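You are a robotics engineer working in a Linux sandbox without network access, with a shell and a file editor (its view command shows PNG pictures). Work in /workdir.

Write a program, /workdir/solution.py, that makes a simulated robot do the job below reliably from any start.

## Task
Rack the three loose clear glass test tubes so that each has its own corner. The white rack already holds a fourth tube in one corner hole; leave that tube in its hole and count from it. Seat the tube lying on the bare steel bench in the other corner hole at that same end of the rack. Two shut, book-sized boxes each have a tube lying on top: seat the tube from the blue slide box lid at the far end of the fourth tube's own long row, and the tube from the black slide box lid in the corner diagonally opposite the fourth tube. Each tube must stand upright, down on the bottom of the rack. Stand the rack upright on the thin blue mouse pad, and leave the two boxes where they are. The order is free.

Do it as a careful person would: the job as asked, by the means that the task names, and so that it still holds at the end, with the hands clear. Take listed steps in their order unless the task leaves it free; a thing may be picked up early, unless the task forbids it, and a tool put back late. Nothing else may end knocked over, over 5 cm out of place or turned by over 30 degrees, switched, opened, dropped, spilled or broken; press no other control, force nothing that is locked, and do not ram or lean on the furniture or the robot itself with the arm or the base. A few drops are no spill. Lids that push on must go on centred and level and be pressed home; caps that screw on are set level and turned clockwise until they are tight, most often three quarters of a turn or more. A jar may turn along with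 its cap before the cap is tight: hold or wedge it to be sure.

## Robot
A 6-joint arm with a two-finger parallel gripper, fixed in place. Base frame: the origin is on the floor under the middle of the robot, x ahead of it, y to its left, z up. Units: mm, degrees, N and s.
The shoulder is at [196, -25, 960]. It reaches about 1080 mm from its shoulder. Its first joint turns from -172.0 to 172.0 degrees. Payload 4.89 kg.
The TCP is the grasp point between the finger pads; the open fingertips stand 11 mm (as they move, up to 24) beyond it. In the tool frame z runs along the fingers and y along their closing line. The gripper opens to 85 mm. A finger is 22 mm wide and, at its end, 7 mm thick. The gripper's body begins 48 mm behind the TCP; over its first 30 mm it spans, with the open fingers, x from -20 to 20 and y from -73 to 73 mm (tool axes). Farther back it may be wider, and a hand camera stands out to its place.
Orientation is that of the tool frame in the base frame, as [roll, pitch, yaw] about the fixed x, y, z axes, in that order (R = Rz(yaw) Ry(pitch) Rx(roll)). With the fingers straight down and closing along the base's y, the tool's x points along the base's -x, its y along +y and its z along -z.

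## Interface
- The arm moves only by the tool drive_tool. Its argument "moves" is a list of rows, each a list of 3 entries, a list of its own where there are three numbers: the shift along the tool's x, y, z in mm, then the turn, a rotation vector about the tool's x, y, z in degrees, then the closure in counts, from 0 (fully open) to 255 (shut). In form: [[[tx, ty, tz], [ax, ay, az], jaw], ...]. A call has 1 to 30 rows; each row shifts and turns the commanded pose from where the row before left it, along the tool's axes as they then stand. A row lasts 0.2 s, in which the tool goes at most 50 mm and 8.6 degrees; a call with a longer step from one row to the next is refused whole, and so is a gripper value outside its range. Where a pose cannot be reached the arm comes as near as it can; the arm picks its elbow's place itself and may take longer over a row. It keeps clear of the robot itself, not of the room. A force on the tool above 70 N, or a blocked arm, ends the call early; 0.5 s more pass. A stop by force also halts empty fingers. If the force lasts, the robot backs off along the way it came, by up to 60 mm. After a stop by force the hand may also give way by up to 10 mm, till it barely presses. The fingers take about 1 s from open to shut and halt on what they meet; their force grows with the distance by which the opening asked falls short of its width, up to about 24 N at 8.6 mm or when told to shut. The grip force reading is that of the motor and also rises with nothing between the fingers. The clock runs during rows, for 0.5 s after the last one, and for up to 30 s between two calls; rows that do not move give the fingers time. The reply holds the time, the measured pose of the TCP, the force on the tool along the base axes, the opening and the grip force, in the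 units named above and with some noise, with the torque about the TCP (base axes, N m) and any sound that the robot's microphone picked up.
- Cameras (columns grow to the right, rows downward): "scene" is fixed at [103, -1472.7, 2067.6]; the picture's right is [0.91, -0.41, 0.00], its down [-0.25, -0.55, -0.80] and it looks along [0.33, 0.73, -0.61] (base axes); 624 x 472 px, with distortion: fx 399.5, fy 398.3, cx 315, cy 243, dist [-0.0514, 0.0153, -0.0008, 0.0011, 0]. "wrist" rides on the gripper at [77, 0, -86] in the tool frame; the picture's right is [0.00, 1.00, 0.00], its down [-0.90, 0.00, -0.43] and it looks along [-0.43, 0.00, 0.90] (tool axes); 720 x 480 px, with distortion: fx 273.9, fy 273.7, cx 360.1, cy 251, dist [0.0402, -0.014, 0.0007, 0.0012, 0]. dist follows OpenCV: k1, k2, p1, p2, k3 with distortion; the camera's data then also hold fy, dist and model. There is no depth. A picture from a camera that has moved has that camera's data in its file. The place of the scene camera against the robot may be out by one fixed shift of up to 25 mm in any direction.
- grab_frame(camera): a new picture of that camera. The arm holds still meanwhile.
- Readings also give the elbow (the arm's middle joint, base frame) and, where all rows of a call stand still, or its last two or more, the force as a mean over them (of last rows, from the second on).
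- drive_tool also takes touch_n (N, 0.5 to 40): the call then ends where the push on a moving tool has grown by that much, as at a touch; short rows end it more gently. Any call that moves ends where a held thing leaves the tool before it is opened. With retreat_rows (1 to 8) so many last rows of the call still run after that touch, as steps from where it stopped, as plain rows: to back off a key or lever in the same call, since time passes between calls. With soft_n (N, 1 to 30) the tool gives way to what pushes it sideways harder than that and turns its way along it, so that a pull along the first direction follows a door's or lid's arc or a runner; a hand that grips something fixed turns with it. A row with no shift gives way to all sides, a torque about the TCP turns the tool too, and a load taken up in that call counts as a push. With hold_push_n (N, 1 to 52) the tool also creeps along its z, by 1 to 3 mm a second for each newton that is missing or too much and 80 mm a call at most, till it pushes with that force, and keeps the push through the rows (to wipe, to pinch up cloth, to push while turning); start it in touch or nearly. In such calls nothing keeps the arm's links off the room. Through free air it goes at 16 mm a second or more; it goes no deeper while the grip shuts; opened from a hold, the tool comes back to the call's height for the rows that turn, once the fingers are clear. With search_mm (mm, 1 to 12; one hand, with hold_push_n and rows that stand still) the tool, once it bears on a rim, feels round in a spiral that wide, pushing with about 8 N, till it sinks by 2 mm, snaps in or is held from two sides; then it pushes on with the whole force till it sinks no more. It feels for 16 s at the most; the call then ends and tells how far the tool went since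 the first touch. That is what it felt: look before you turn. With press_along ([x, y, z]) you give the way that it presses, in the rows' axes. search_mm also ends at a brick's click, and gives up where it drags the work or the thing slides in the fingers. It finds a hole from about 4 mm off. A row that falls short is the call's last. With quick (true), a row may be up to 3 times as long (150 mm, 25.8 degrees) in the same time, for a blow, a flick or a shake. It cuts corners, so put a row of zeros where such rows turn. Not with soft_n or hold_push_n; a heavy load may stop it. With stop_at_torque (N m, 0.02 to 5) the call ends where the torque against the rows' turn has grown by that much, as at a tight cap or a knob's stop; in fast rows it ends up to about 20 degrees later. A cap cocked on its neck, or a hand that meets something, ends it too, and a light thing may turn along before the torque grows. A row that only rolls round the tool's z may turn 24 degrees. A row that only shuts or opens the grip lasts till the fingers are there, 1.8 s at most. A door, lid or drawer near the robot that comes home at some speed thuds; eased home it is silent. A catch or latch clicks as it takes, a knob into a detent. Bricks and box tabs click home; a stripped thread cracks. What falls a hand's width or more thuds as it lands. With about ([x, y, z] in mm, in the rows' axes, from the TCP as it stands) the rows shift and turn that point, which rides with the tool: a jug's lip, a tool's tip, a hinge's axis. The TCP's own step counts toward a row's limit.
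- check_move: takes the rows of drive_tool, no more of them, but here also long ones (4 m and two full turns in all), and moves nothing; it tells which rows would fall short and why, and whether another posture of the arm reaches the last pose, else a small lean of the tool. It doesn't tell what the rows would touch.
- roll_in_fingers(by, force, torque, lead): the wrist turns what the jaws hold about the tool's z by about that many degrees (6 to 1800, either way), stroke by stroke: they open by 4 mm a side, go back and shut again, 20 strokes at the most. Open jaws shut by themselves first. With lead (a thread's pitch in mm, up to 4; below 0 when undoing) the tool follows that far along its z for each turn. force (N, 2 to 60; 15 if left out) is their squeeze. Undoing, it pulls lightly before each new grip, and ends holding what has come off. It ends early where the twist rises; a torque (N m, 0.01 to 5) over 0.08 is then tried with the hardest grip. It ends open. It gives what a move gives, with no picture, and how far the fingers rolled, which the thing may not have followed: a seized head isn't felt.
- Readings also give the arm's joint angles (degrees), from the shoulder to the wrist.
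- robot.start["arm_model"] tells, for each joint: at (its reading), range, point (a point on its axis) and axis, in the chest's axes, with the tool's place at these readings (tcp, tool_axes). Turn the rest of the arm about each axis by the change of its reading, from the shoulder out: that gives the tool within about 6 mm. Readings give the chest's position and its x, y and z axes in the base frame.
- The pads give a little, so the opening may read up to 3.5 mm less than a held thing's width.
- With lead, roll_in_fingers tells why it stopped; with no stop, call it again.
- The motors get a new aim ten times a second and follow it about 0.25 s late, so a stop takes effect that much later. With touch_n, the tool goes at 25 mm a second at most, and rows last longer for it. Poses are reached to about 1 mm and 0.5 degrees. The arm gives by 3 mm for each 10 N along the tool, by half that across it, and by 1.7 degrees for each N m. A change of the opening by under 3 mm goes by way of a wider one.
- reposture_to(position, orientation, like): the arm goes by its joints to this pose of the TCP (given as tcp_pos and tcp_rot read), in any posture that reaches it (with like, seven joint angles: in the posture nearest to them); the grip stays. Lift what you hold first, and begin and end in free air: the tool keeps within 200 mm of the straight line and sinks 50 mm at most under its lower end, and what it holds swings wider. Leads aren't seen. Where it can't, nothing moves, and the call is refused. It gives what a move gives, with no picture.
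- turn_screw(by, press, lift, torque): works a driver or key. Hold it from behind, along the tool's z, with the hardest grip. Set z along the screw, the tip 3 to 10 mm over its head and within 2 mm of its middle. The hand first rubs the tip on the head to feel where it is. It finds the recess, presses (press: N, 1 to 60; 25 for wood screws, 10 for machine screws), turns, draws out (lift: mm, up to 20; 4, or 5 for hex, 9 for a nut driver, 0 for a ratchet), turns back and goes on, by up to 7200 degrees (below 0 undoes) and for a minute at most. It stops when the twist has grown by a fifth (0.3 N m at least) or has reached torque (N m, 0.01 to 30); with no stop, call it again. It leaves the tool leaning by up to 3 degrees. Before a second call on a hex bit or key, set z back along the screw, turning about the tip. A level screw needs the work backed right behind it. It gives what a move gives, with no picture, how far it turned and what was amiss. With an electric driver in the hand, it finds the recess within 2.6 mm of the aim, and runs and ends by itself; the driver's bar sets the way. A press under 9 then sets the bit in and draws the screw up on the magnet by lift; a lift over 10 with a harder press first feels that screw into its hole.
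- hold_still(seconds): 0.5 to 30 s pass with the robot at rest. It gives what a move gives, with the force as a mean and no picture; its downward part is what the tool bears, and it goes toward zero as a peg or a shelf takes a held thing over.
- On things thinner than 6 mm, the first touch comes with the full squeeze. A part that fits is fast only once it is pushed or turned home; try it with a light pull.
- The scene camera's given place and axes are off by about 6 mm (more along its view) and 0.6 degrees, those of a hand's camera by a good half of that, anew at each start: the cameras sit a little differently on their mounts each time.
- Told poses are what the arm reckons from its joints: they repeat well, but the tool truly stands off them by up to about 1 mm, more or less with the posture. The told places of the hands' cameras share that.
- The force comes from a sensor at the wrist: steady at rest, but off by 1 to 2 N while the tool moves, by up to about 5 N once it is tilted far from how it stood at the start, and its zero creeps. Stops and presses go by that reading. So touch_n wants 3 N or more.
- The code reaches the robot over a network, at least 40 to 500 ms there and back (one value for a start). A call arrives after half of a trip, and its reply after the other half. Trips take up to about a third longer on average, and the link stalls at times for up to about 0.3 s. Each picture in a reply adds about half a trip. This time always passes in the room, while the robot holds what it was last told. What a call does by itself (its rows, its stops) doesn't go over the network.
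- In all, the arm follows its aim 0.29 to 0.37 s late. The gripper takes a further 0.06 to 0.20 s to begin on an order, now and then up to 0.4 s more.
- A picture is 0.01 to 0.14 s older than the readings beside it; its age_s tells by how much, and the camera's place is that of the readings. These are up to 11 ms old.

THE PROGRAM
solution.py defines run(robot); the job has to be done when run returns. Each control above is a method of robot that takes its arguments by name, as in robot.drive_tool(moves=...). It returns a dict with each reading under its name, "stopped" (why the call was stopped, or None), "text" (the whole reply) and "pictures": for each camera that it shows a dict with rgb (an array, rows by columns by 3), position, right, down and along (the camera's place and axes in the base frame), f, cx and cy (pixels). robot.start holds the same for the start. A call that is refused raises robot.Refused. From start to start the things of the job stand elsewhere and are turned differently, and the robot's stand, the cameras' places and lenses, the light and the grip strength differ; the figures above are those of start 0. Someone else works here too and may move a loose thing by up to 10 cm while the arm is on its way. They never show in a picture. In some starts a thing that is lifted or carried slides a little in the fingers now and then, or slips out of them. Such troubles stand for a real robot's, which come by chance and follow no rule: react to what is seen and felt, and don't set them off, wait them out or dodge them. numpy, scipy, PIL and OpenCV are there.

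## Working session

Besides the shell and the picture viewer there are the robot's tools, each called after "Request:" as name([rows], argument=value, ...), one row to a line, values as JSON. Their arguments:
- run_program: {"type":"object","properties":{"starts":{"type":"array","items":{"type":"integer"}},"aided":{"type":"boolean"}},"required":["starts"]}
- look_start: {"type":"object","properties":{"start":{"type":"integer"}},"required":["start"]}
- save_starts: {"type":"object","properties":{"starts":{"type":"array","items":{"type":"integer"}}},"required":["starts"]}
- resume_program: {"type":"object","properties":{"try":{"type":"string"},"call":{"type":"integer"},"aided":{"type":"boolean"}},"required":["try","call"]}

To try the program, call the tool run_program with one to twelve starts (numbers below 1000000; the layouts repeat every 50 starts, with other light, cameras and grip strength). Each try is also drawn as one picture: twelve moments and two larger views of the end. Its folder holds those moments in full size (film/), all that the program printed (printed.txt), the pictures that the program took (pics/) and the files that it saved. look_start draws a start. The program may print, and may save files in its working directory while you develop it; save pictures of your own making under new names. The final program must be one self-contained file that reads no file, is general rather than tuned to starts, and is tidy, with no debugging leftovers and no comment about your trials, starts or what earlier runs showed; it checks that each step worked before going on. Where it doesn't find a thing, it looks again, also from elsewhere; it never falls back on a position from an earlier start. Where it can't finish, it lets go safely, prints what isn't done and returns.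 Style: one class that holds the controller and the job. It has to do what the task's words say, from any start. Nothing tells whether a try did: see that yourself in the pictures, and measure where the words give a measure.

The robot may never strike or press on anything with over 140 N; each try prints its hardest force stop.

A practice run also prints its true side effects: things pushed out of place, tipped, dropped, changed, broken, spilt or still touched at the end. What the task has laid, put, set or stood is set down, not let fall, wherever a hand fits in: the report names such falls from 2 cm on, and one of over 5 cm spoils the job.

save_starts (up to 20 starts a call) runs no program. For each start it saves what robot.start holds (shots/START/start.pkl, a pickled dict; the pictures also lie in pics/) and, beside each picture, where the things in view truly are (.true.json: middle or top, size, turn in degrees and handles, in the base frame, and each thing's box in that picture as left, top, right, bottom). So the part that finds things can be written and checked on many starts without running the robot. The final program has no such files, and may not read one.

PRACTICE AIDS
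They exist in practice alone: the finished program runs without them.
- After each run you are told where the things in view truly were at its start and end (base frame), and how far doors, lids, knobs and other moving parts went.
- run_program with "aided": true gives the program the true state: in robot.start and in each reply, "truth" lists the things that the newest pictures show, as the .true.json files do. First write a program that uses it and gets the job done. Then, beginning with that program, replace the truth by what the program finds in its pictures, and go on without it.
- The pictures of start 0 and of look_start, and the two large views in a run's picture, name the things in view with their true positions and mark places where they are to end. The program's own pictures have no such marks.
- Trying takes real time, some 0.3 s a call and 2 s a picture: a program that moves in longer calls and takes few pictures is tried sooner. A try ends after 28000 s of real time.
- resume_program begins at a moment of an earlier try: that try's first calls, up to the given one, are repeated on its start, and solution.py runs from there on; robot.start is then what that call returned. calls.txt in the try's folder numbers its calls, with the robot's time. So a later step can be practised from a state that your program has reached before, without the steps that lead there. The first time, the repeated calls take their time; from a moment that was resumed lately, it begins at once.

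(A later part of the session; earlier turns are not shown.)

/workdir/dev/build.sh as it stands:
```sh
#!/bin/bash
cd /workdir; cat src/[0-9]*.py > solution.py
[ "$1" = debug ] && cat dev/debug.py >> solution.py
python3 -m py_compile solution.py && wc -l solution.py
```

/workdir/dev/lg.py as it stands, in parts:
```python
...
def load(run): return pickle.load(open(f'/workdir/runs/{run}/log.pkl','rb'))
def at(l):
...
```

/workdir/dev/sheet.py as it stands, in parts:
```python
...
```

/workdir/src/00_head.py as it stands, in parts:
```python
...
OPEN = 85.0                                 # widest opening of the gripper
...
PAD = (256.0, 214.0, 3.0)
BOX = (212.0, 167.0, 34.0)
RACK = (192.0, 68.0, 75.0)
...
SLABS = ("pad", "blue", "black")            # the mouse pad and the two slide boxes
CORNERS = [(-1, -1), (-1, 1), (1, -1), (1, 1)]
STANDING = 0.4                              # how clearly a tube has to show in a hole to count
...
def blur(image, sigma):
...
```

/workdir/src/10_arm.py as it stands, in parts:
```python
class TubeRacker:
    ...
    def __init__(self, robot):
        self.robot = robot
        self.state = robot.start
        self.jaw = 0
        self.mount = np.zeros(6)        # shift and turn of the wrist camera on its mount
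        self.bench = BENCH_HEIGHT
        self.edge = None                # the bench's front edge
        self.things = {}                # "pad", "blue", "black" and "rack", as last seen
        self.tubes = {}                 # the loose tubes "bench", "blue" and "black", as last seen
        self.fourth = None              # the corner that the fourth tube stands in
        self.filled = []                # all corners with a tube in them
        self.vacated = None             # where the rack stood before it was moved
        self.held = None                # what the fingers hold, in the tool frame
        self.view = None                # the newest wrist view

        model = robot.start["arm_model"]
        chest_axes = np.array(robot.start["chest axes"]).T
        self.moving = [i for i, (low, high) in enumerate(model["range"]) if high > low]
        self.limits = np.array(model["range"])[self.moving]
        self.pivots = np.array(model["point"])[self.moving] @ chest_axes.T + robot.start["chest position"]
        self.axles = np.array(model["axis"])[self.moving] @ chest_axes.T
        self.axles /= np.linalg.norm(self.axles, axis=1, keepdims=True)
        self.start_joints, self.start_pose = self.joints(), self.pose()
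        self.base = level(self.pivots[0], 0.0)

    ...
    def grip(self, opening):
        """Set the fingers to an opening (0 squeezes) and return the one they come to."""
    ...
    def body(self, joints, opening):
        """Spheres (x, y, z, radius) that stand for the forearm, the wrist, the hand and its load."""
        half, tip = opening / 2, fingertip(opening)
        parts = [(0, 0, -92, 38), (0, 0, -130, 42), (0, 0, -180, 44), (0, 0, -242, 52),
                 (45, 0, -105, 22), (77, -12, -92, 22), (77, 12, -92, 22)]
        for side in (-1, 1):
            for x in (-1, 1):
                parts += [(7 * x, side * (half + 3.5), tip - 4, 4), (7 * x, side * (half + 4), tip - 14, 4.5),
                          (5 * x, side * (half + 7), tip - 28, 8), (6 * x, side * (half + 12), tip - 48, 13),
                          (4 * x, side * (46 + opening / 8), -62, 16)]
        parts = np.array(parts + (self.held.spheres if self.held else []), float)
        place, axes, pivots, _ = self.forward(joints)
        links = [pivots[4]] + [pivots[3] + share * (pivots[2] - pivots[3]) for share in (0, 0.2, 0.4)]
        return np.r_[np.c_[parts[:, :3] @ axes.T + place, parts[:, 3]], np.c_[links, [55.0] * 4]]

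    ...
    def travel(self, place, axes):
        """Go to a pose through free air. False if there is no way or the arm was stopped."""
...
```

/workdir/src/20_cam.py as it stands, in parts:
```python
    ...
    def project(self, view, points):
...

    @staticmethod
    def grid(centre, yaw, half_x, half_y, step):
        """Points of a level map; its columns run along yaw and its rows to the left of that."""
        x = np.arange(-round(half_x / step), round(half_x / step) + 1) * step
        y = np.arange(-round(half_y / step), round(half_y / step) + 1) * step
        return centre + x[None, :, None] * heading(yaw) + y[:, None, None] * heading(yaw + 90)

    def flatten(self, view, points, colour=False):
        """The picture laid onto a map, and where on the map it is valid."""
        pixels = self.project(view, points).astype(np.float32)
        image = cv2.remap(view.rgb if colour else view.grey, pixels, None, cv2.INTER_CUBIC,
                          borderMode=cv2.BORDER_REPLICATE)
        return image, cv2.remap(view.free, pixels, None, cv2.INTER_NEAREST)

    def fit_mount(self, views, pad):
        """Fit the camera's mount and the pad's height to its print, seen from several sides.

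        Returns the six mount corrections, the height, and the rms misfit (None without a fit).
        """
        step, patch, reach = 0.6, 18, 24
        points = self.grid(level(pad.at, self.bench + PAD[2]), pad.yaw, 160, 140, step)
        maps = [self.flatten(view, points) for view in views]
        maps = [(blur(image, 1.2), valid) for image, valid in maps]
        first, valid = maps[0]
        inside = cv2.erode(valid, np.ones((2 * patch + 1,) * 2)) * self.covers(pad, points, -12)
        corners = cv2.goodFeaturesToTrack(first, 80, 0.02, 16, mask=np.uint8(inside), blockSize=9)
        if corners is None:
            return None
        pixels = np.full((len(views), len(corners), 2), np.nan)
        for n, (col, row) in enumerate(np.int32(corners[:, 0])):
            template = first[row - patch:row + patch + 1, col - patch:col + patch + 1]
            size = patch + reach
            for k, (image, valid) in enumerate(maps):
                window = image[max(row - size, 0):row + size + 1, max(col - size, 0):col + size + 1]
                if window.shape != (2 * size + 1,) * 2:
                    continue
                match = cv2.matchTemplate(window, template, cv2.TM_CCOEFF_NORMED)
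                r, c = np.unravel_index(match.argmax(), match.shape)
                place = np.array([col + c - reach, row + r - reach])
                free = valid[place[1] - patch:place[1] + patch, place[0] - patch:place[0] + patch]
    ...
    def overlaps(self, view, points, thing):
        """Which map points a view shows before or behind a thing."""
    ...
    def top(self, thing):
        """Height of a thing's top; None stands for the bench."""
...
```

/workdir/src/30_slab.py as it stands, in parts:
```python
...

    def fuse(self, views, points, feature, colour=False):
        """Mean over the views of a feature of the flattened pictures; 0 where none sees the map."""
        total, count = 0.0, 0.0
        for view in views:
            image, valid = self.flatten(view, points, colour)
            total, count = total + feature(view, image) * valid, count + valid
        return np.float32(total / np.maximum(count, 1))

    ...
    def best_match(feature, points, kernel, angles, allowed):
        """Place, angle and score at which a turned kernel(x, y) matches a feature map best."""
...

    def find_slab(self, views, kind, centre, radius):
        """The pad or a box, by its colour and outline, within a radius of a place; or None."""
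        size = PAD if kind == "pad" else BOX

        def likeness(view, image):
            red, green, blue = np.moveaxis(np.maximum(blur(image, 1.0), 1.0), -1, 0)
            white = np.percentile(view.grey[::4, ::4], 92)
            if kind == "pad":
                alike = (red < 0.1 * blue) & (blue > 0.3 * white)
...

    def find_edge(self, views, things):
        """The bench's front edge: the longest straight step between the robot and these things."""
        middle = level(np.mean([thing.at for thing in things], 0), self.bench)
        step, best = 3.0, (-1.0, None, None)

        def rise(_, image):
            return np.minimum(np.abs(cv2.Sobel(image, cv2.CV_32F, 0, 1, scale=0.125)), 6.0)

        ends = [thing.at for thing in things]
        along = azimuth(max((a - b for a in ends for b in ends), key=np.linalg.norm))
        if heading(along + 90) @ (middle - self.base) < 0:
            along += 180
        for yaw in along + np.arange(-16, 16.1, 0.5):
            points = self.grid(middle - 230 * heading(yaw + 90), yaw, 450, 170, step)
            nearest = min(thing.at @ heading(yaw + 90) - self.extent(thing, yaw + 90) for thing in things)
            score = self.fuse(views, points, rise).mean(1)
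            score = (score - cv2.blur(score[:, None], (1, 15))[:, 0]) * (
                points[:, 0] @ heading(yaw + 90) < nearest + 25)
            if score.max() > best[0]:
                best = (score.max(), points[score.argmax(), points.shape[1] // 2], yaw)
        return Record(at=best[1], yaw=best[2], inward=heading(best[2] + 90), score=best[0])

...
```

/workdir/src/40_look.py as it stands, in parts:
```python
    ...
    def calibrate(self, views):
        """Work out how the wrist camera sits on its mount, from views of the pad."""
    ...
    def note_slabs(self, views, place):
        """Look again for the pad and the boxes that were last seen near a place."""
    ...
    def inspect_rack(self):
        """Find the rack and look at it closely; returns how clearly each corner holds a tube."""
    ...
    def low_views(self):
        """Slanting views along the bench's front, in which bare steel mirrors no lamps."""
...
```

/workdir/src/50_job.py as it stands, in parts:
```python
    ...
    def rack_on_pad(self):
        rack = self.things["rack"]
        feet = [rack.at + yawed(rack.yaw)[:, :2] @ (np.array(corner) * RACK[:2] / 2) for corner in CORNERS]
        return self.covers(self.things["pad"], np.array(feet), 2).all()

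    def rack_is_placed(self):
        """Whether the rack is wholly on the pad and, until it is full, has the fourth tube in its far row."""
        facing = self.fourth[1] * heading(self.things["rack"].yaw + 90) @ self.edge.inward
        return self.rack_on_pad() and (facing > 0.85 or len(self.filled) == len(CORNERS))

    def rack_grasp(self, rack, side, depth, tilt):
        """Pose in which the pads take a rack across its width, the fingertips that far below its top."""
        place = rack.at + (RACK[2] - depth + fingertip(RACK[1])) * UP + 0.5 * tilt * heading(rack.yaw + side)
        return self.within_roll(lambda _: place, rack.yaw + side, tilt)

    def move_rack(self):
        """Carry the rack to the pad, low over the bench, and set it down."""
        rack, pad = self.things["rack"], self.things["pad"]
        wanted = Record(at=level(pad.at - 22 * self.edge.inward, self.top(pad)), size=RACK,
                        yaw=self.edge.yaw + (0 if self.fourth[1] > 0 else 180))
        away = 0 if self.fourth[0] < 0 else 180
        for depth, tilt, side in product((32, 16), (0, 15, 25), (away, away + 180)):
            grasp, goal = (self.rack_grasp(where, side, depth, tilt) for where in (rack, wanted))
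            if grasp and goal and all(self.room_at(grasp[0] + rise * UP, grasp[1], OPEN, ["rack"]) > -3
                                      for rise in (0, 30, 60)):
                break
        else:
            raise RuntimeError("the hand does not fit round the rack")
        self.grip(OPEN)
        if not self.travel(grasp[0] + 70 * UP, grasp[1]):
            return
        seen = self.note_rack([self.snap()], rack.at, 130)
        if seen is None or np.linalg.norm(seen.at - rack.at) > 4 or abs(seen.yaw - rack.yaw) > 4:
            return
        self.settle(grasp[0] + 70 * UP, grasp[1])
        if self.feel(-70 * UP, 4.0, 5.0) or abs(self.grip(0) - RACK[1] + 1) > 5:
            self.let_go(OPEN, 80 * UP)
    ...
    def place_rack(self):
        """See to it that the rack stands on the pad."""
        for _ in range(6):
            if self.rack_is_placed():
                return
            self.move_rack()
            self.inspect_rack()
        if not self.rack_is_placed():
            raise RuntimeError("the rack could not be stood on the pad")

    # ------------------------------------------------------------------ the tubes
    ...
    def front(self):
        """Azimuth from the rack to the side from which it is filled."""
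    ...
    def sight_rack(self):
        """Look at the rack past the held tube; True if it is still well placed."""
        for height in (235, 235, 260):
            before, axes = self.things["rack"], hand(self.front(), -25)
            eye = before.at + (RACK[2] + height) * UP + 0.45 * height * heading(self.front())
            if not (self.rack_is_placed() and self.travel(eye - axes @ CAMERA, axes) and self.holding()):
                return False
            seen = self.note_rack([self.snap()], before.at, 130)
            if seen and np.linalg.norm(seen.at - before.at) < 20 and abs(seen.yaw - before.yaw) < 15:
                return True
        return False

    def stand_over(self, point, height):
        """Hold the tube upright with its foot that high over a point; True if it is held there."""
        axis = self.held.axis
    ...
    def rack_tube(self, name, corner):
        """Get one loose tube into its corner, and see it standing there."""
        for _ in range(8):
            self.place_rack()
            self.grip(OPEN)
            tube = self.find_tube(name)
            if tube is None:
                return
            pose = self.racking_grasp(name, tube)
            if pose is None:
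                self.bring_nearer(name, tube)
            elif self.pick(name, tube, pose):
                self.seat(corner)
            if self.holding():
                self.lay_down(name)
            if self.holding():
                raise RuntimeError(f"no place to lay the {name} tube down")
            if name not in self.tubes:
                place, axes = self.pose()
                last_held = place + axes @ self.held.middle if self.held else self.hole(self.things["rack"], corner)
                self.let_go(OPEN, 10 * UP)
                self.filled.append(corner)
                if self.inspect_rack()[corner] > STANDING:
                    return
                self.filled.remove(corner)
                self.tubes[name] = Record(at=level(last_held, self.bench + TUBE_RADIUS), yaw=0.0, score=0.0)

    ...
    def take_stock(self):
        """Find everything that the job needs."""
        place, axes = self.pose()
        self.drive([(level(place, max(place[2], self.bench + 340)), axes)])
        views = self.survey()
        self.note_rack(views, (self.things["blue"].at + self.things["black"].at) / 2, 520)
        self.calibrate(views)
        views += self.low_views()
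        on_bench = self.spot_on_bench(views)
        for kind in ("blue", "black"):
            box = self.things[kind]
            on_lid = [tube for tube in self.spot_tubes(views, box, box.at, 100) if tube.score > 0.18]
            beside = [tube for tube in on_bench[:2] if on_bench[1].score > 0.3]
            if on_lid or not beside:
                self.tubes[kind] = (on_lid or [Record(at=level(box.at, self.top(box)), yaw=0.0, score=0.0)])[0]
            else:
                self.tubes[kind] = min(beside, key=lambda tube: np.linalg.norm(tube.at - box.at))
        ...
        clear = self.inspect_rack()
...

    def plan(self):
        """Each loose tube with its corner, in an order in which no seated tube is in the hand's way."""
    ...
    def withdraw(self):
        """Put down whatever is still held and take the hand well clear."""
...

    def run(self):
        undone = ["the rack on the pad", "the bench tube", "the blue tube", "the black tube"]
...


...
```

View /workdir/runs/010_start10/film/10_454s.png

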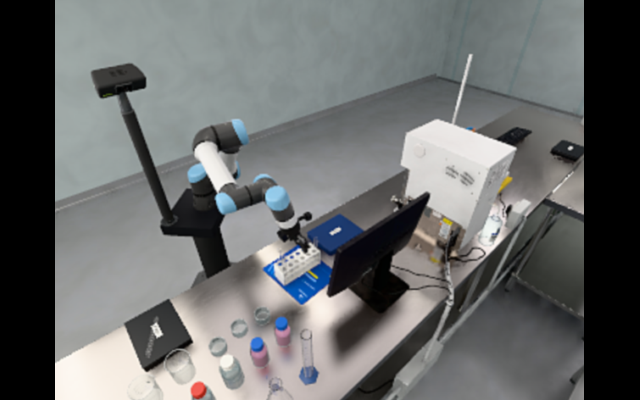

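```bash
cd /workdir; cp solution.py /tmp/sol_debug_010.py; cat > solution.py <<'E'
import numpy as np
from scipy.spatial.transform import Rotation
np.set_printoptions(precision=2,suppress=True)
UP=np.array([0,0,1.])
def heading(a): return np.array([np.cos(np.radians(a)),np.sin(np.radians(a)),0])
def hand(angle, tilt):
    cos, sin = np.cos(np.radians(tilt)), np.sin(np.radians(tilt))
    x, z = cos * heading(angle) + sin * UP, sin * heading(angle) - cos * UP
    return np.column_stack([x, np.cross(z, x), z])
def run(robot):
    S=[robot.start]
    def pose(): return np.array(S[0]['tcp_pos'],float),Rotation.from_euler('xyz',S[0]['tcp_rot'],degrees=True).as_matrix()
    def go(p,R,step,**k):
        place,axes=pose();turn=Rotation.from_matrix(axes.T@R).as_rotvec()
        n=int(max(np.linalg.norm(p-place)/step,np.degrees(np.linalg.norm(turn))/6))+1;rows=[]
        for _ in range(n):
            rows.append([(axes.T@(p-place)/n).tolist(),np.degrees(turn/n).tolist(),0]);axes=axes@Rotation.from_rotvec(turn/n).as_matrix()
        rows+=[[[0,0,0],[0,0,0],0]]*2
        for i in range(0,len(rows),30):
            S[0]=robot.drive_tool(moves=rows[i:i+30],**k)
            if S[0]['stopped']: return True
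        return False
    print(pose())
    c=np.array([652,-492.3,0])
    for tilt,dx in ((15,7.5),(15,20),(0,0),(0,-20),(8,0),(25,30)):
        R=hand(45,tilt);p=c+dx*heading(45)
        go(level(pose()[0],1010),pose()[1],20);go(level(p,1010),R,20)
        t=go(level(p,912),R,2.5,touch_n=4);z=pose()[0][2]
        msg=''
        if t:
            S[0]=a=robot.hold_still(seconds=0.6)
            go(pose()[0]-2*UP,R,1)
            S[0]=b=robot.hold_still(seconds=0.6)
            F=np.array(b['force'])-a['force'];M=np.array(b['moment'])-a['moment']
            msg=f'F{F} M{M} r={np.cross(F,M)/(F@F)*1000@np.array([heading(45),heading(135),UP]).T}'
        print(tilt,dx,t,z,msg)
    go(level(pose()[0],1050),pose()[1],20)
def level(p,z): return np.array([p[0],p[1],z])
E
cd dev; python3 - <<'E'
import json,glob,pickle,numpy as np
for d in sorted(glob.glob('/workdir/runs/0[01][089]_start*')):
    s=d.split('start')[-1]
    L=pickle.load(open(d+'/log.pkl','rb'))
    T=[]
    for f in glob.glob(f'/workdir/shots/{s}/pics/*.true.json'):
        t=json.load(open(f));T+=t if isinstance(t,list) else t['things']
    allc=[(t['name'],np.array(t['centre'])) for l in L[:14] for t in l['truth'] or [] if 'centre' in t]
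    miss={(t['name'],tuple(t['centre'])) for t in T if 'centre' in t and t['name'] in('test tube','test tube rack','mouse pad','slide box lid') and not any(n==t['name'] and np.linalg.norm(c-t['centre'])<4 for n,c in allc)}
    print(d[-12:],len([t for t in T if t['name']=='test tube']),miss)
E
```

```text
s/008_start2 8 set()
s/009_start0 6 set()
s/009_start1 8 set()
s/009_start3 8 set()
s/009_start4 8 set()
s/009_start5 8 set()
s/009_start6 6 set()
s/009_start7 8 set()
s/009_start8 6 set()
s/010_start1 8 set()
/010_start10 8 set()
/010_start11 6 set()
/010_start12 8 set()
s/010_start8 6 set()
s/010_start9 8 set()
```

Request:
resume_program(try="010_start10", call=194)

```text
start 10: the program ran to its end; ended at 493 s after 33 calls; force stops 0; side effects: none; picture: runs/011_start10/film.png
truly, at the start (base frame, mm): test tube middle [510.0, -423.0, 858.0], turned -131.0 degrees; rack top [395.0, -667.0, 854.0], turned 111.0 degrees; tube stand middle [1387.0, 96.0, 1210.0], turned -144.0 degrees; test tube middle [765.0, -352.0, 893.0], turned -48.0 degrees; rack top [371.0, -515.0, 854.0], turned 111.0 degrees; test tube middle [197.0, -861.0, 893.0], turned -75.0 degrees; rack top [341.0, -526.0, 854.0], turned 111.0 degrees; test tube rack middle [383.0, -591.0, 887.0], turned 111.0 degrees; mouse pad middle [662.0, -503.0, 851.0], turned 139.0 degrees; test tube middle [431.0, -657.0, 929.0], turned -1.0 degrees
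truly, at the end (base frame, mm): test tube middle [587.0, -536.0, 932.0], turned -36.0 degrees; rack top [586.0, -534.0, 857.0], turned 45.0 degrees; tube stand middle [1387.0, 96.0, 1210.0], turned -144.0 degrees; test tube middle [721.0, -452.0, 932.0], turned -29.0 degrees; rack top [716.0, -450.0, 857.0], turned 45.0 degrees; test tube middle [197.0, -861.0, 893.0], turned -75.0 degrees; rack top [694.0, -428.0, 857.0], turned 45.0 degrees; test tube rack middle [651.0, -492.0, 890.0], turned 45.0 degrees; mouse pad middle [662.0, -503.0, 851.0], turned 139.0 degrees; test tube middle [610.0, -562.0, 932.0], turned -67.0 degrees; monitor power button middle [789.0, -682.0, 965.0], slid to -0.0 (shut 0.0, open 1.0); slide box lid middle [799.0, -276.0, 881.0], turned -135.0 degrees; slide box middle [799.0, -276.0, 864.0], turned -135.0 degrees; monitor screen middle [974.0, -555.0, 1083.0], turned to 9.0 degrees (shut -5.0, open 21.0); sample cup middle [552.0, -735.0, 868.0], turned -138.0 degrees; monitor middle [979.0, -560.0, 957.0], turned -134.0 degrees
truly, parts that move: monitor screen turns from -5 (shut) to 21 (open) degrees: 9 at the start, 9 to 9 on the way, 9 at the end; monitor power button slides from 0 (shut) to 1 (open) mm: -0 at the start, -0 to -0 on the way, -0 at the end
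(array([ 657.3, -487.4,  999.4]), array([[ 0.69,  0.7 ,  0.19],
       [ 0.68, -0.71,  0.17],
       [ 0.26,  0.01, -0.97]]))
15 7.5 True 939.4 F[0.6 0.2 2.6] M[-0.16  0.24  0.01] r=[-103.1    19.75   24.58]
15 20 False 911.0 
0 0 False 913.9 
0 -20 True 923.8 F[0.2 0.  1.9] M[-0.11  0.14  0.01] r=[-92.41  10.66   7.67]
8 0 True 930.7 F[-0.1  0.1  1.8] M[-0.09  0.09 -0.01] r=[-70.71  -0.     0.  ]
25 30 False 913.8
```

```bash
cd /workdir; python3 - <<'E'
import re
def sub(f,a,b):
    s=open(f).read();assert s.count(a)==1,(f,a,s.count(a));open(f,'w').write(s.replace(a,b))
sub('src/20_cam.py','''    def flatten(self, view, points, colour=False):
        """The picture laid onto a map, and where on the map it is valid."""
        pixels = self.project(view, points).astype(np.float32)
        image = cv2.remap(view.rgb if colour else view.grey, pixels, None, cv2.INTER_CUBIC,
''','''    def flatten(self, view, points, layer=None):
        """The grey picture, or another layer of it, laid onto a map, and where on the map it is valid."""
        pixels = self.project(view, points).astype(np.float32)
        image = cv2.remap(view.grey if layer is None else layer, pixels, None, cv2.INTER_CUBIC,
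''')
sub('src/30_slab.py','''    def fuse(self, views, points, feature, colour=False):
        """Mean over the views of a feature of the flattened pictures; 0 where none sees the map."""
        total, count = 0.0, 0.0
        for view in views:
            image, valid = self.flatten(view, points, colour)
''','''    def fuse(self, views, points, feature, layers=None):
        """Mean over the views of a feature of the flattened pictures; 0 where none sees the map."""
        total, count = 0.0, 0.0
        for view, layer in zip(views, layers or [None] * len(views)):
            image, valid = self.flatten(view, points, layer)
''')
s=open('src/30_slab.py').read()
a=s.index('    def find_slab');b=s.index('    def find_edge')
s=s[:a]+'''    @staticmethod
    def likeness(view, kind):
        """Per pixel, 1 where a view has the colour of the pad or of a box, else -1."""
        red, green, blue = np.moveaxis(np.maximum(blur(view.rgb, 1.0), 1.0), -1, 0)
        white = np.percentile(view.grey[::4, ::4], 92)
        if kind == "pad":
            alike = (red < 0.2 * blue) & (blue > 0.45 * white)
        elif kind == "blue":
            alike = (red > 0.12 * blue) & (red < 0.6 * blue) & (green > 1.12 * red)
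        else:
            alike = (np.abs(red - blue) < 0.3 * green) & (green > 0.13 * white) & (green < 0.5 * white)
        return blur(np.float32(2 * alike - 1), 1.0)

    def find_slab(self, views, kind, centre, radius):
        """The pad or a box, by its colour and outline, within a radius of a place; or None."""
        size = PAD if kind == "pad" else BOX
        layers = [self.likeness(view, kind) for view in views]

        def beside_rack(view, image):
            return image * ~self.overlaps(view, points, self.things["rack"]) if "rack" in self.things else image

        def kernel(x, y):
            outside = np.maximum(np.abs(x) - size[0] / 2, np.abs(y) - size[1] / 2)
            inner, ring = (outside < 0) & (outside > -band), (outside >= 0) & (outside < 0.4 * band)
            return 0.6 * inner / inner.sum() - 0.4 * ring / ring.sum()

        angles, scores = np.arange(0, 180, 6.0), []
        for step, band in ((6.0, 45), (2.0, 45), (1.0, 15)):
            points = self.grid(level(centre, self.bench + size[2]), 0, radius + 180, radius + 180, step)
            allowed = (np.linalg.norm((points - centre)[..., :2], axis=-1) <= radius) & (
                np.linalg.norm((points - self.base)[..., :2], axis=-1) < 1020)
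            centre, yaw, score = self.best_match(self.fuse(views, points, beside_rack, layers), points,
                                                 kernel, angles, allowed)
            radius, angles, scores = 2.5 * step, yaw + np.linspace(-step, step, 9), scores + [score]
        if scores[1] < 0.5:
            return None
        return Record(at=level(centre, self.bench), yaw=yaw, size=size, score=scores[1])

'''+s[b:]
open('src/30_slab.py','w').write(s)
E
cd dev; cat > t_slab.py <<'E'
from lg import *
import glob,sys
from multiprocessing import Pool
def one(d):
    r=d.split('/')[-1];L=load(r)
    T={}
    for l in L:
        for t in l['truth'] or []:
            if t['name']=='mouse pad': T['pad']=t
            if t['name']=='slide box lid': T['blue' if t['centre'][0]>500 else 'black']=t
    n=next(i for i,l in enumerate(L) if 'pad' in l['things'])
    def err(s,k):
        if s is None: return 'None'
        return f"{np.linalg.norm((s.at-T[k]['centre'])[:2]):.1f}/{(s.yaw-T[k]['yaw']+90)%180-90:.1f}/{s.score:.2f}"
    j,_=at(L[0]);views=[at(l)[1] for l in L[:n]]
    t0=time.time();o=[r,'survey']+[err(j.find_slab(views,k,j.base,1020),k) for k in SLABS]+[f'{time.time()-t0:.1f}s']
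    j,_=at(L[n+6]);j.things.pop('rack',0)
    o+=['| cal']+[err(j.find_slab(views,k,j.things[k].at,20),k) for k in SLABS]
    o.append('| racked')
    for i,l in enumerate(L):
        if l['held'] is None and 'rack' in l['things'] and l['things']['rack'].at[2]>852 and abs(l['pose'][0][2]-1070)<5 and np.linalg.norm((l['pose'][0]-l['things']['rack'].at)[:2])<70 and len(o)<15:
            j,v=at(l);o.append(err(j.find_slab([v],'pad',j.things['pad'].at,120),'pad'))
    return ' '.join(o)
with Pool(4) as p:
    for o in p.map(one,sorted(glob.glob('/workdir/runs/0[01][089]_start*'))): print(o)
E
nproc; python3 t_slab.py
```

```text
2
008_start2 survey 3.0/-0.5/0.79 2.8/0.5/0.81 2.2/0.0/0.88 3.1s | cal 2.0/-0.5/0.77 2.9/0.5/0.80 2.5/0.0/0.88 | racked 2.4/-0.5/0.63 2.0/0.0/0.65 2.4/-0.5/0.64 1.6/-0.5/0.64
009_start0 survey 6.7/0.0/0.75 11.0/0.5/0.79 7.3/0.5/0.87 3.1s | cal 1.3/-0.5/0.81 2.1/0.0/0.84 0.8/-0.5/0.90 | racked 1.0/-0.5/0.65 1.3/-0.5/0.64 2.1/-0.5/0.64 2.1/-0.5/0.64
009_start1 survey 6.1/0.0/0.78 5.8/-0.5/0.79 10.3/1.0/0.83 3.1s | cal 1.4/0.0/0.81 4.1/-0.5/0.80 3.0/0.0/0.84 | racked 1.0/0.0/0.62 2.0/-0.5/0.64 2.0/0.0/0.64 2.0/0.0/0.64
009_start3 survey 6.0/0.0/0.75 4.0/0.0/0.76 7.1/0.0/0.81 3.1s | cal 1.9/-0.5/0.81 1.1/-0.5/0.80 1.3/0.0/0.86 | racked 2.9/-0.5/0.64 2.9/-0.5/0.64 2.9/-0.5/0.64 2.9/-0.5/0.64
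009_start4 survey 4.1/0.0/0.81 6.1/-0.5/0.68 6.3/0.5/0.87 3.2s | cal 0.9/-0.5/0.82 4.9/-0.5/0.68 2.1/0.5/0.87 | racked 1.1/0.0/0.64 2.1/-0.5/0.63 2.1/-0.5/0.63 1.1/-0.5/0.63
009_start5 survey 5.0/-0.5/0.79 5.4/0.5/0.82 5.1/0.5/0.83 3.6s | cal 0.1/-0.5/0.79 1.5/0.0/0.83 1.5/0.5/0.83 | racked 1.3/-0.5/0.62 1.3/-0.5/0.61 1.0/-0.5/0.61 1.0/-0.5/0.61
009_start6 survey 6.3/-0.5/0.78 7.2/0.5/0.79 8.1/0.0/0.86 3.6s | cal 0.1/-0.5/0.79 2.9/-0.5/0.79 2.2/0.0/0.88 | racked 1.0/-0.5/0.62 1.0/-0.5/0.61 1.0/-0.5/0.61 1.0/-0.5/0.61
009_start7 survey 5.0/-0.5/0.79 7.1/-0.5/0.84 3.6/0.0/0.79 3.1s | cal 1.3/-0.5/0.81 2.0/-0.5/0.86 1.0/0.0/0.81 | racked 0.1/-0.5/0.63 0.1/-0.5/0.62 0.1/-0.5/0.62 0.1/-0.5/0.62
009_start8 survey 3.6/0.0/0.80 3.0/0.0/0.79 3.2/-0.5/0.90 3.6s | cal 0.1/-0.5/0.81 1.4/-1.0/0.79 1.4/-0.5/0.91 | racked 1.0/0.0/0.66 1.0/0.0/0.66 1.0/-0.5/0.66 1.0/0.0/0.66
010_start1 survey 6.1/0.0/0.78 5.8/-0.5/0.79 9.8/1.0/0.83 1.9s | cal 1.4/0.0/0.81 4.1/-0.5/0.80 3.0/0.0/0.84 | racked 1.0/0.0/0.62 2.0/0.0/0.65 2.0/0.0/0.64 2.0/-0.5/0.64
010_start10 survey 4.2/0.0/0.81 3.0/0.0/0.74 1.4/-0.5/0.87 3.5s | cal 0.0/0.0/0.81 2.0/0.0/0.76 4.1/0.0/0.87 | racked 1.4/0.0/0.58 1.4/0.0/0.58 1.4/0.5/0.58 1.4/0.0/0.58
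010_start11 survey 2.2/0.0/0.73 3.6/0.0/0.78 7.1/0.5/0.86 3.6s | cal 1.9/0.0/0.77 3.3/0.0/0.82 0.2/0.0/0.89 | racked 2.9/-0.5/0.60 3.0/-0.5/0.60 3.0/-0.5/0.59 2.9/-0.5/0.60
010_start12 survey 2.2/-0.5/0.78 2.2/-0.5/0.74 3.2/0.0/0.86 3.2s | cal 0.9/-0.5/0.79 1.2/0.0/0.75 3.1/0.0/0.86 | racked 1.2/-0.5/0.62 0.9/-0.5/0.61 0.9/-0.5/0.62 1.2/-0.5/0.62
010_start8 survey 3.6/0.0/0.80 3.0/0.0/0.79 3.2/-0.5/0.90 3.2s | cal 0.1/-0.5/0.81 1.4/0.0/0.79 1.4/-0.5/0.92 | racked 1.0/-0.5/0.65 2.2/-0.5/0.65 2.2/-0.5/0.65 2.2/-0.5/0.65
010_start9 survey 5.1/-0.5/0.73 10.0/0.5/0.73 7.6/0.5/0.91 1.9s | cal 1.0/-0.5/0.74 3.2/0.5/0.72 3.1/0.5/0.92 | racked 2.0/-0.5/0.61 2.0/-0.5/0.61 2.0/-0.5/0.61 2.0/-0.5/0.61
```

```bash
cd /workdir; python3 - <<'E'
def sub(f,a,b):
    s=open(f).read();assert s.count(a)==1,(f,a,s.count(a));open(f,'w').write(s.replace(a,b))
sub('src/30_slab.py','if scores[1] < 0.5:','if scores[1] < 0.48:')
sub('src/10_arm.py','''(45, 0, -105, 22), (77, -12, -92, 22), (77, 12, -92, 22)]''','''(45, 0, -105, 22), (77, -12, -92, 22), (77, 12, -92, 22), (-40, -10, -98, 18), (-40, 10, -98, 18)]''')
sub('src/10_arm.py','''        self.held = None                # what''','''        self.rack_moves_left = 8
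        self.held = None                # what''')
J='src/50_job.py'
sub(J,'''np.array(feet), 2).all()

    def rack_is_placed(self):
        """Whether the rack is wholly on the pad and, until it is full, has the fourth tube in its far row."""
        facing = self.fourth[1] * heading(self.things["rack"].yaw + 90) @ self.edge.inward
        return self.rack_on_pad() and (facing > 0.85 or len(self.filled) == len(CORNERS))
''','''np.array(feet), 5).all()

    def rack_faces_front(self):
        """Whether the fourth tube is in the rack's far row, out of the hand's way."""
        return self.fourth[1] * heading(self.things["rack"].yaw + 90) @ self.edge.inward > 0.85
''')
sub(J,'0.5 * tilt * heading(rack.yaw + side)','1.2 * tilt * heading(rack.yaw + side)')
sub(J,'''        wanted = Record(at=level(pad.at - 22 * self.edge.inward, self.top(pad)), size=RACK,
                        yaw=self.edge.yaw + (0 if self.fourth[1] > 0 else 180))
''','''        along = self.edge.yaw + np.clip((pad.yaw - self.edge.yaw + 45) % 90 - 45, -20, 20)
        wanted = Record(at=level(pad.at - 20 * heading(along + 90), self.top(pad)), size=RACK,
                        yaw=along + (0 if self.fourth[1] > 0 else 180))
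''')
sub(J,'''            raise RuntimeError("the hand does not fit round the rack")
''','''            return
''')
sub(J,'''        """See to it that the rack stands on the pad."""
        for _ in range(6):
            if self.rack_is_placed():
                return
            self.move_rack()
            self.inspect_rack()
        if not self.rack_is_placed():
            raise RuntimeError("the rack could not be stood on the pad")
''','''        """See to it that the rack stands on the pad and, until it is full, faces the front."""
        while self.rack_moves_left and not (
                self.rack_on_pad() and (self.rack_faces_front() or len(self.filled) == len(CORNERS))):
            self.rack_moves_left -= 1
            self.move_rack()
            self.inspect_rack()
''')
sub(J,'''True if it is still well placed."""''','''True if it can be filled where it stands."""''')
sub(J,'''if not (self.rack_is_placed() and self.travel(eye''','''if not (self.rack_faces_front() and self.travel(eye''')
sub(J,'''abs(seen.yaw - before.yaw) < 15:
                return True
        return False
''','''abs(seen.yaw - before.yaw) < 15:
                return True
            if not self.rack_on_pad():
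                break
        return False
''')
sub(J,'''            self.place_rack()
            self.grip(OPEN)
''','''            self.place_rack()
            if not self.rack_faces_front():
                raise RuntimeError("the rack could not be turned to the front")
            self.grip(OPEN)
''')
sub(J,'''        self.calibrate(views)
        views += self.low_views()
''','''        self.calibrate(views)
        for kind in SLABS:
            self.note_slabs(views, self.things[kind].at)
        views += self.low_views()
''')
s=open(J).read()
a=s.index('    def run(self):');b=s.index('def run(robot)')
s=s[:a]+'''    def undone(self):
        """The parts of the job that were not seen to be done."""
        if not self.filled:
            return ["the rack is not on the pad", "no tube is seated"]
        return ["the rack is not on the pad"] * (not self.rack_on_pad()) + [
            f"the {name} tube is not in its corner" for name, corner in {"fourth": self.fourth, **self.plan()}.items()
            if corner not in self.filled]

    def run(self):
        try:
            self.take_stock()
            for name, corner in self.plan().items():
                self.rack_tube(name, corner)
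            self.place_rack()
            self.filled = [corner for corner, clear in self.inspect_rack().items() if clear > STANDING]
        except (RuntimeError, self.robot.Refused) as trouble:
            print("Stopped:", trouble)
        self.withdraw()
        undone = self.undone()
        print("Not done: " + "; ".join(undone) if undone else "Done: the rack is on the pad, a tube in each corner.")


'''+s[b:]
open(J,'w').write(s)
E
dev/build.sh debug; grep -n "flatten(.*True\|colour" src/*.py
```

```text
1389 solution.py
src/30_slab.py:29:        """Per pixel, 1 where a view has the colour of the pad or of a box, else -1."""
src/30_slab.py:41:        """The pad or a box, by its colour and outline, within a radius of a place; or None."""
src/34_held.py:9:        colours = np.array([sample(view.rgb, np.maximum(pixels + offset * outward, 0))
src/34_held.py:11:        steps = np.linalg.norm(np.diff(colours, axis=0), axis=-1)
```

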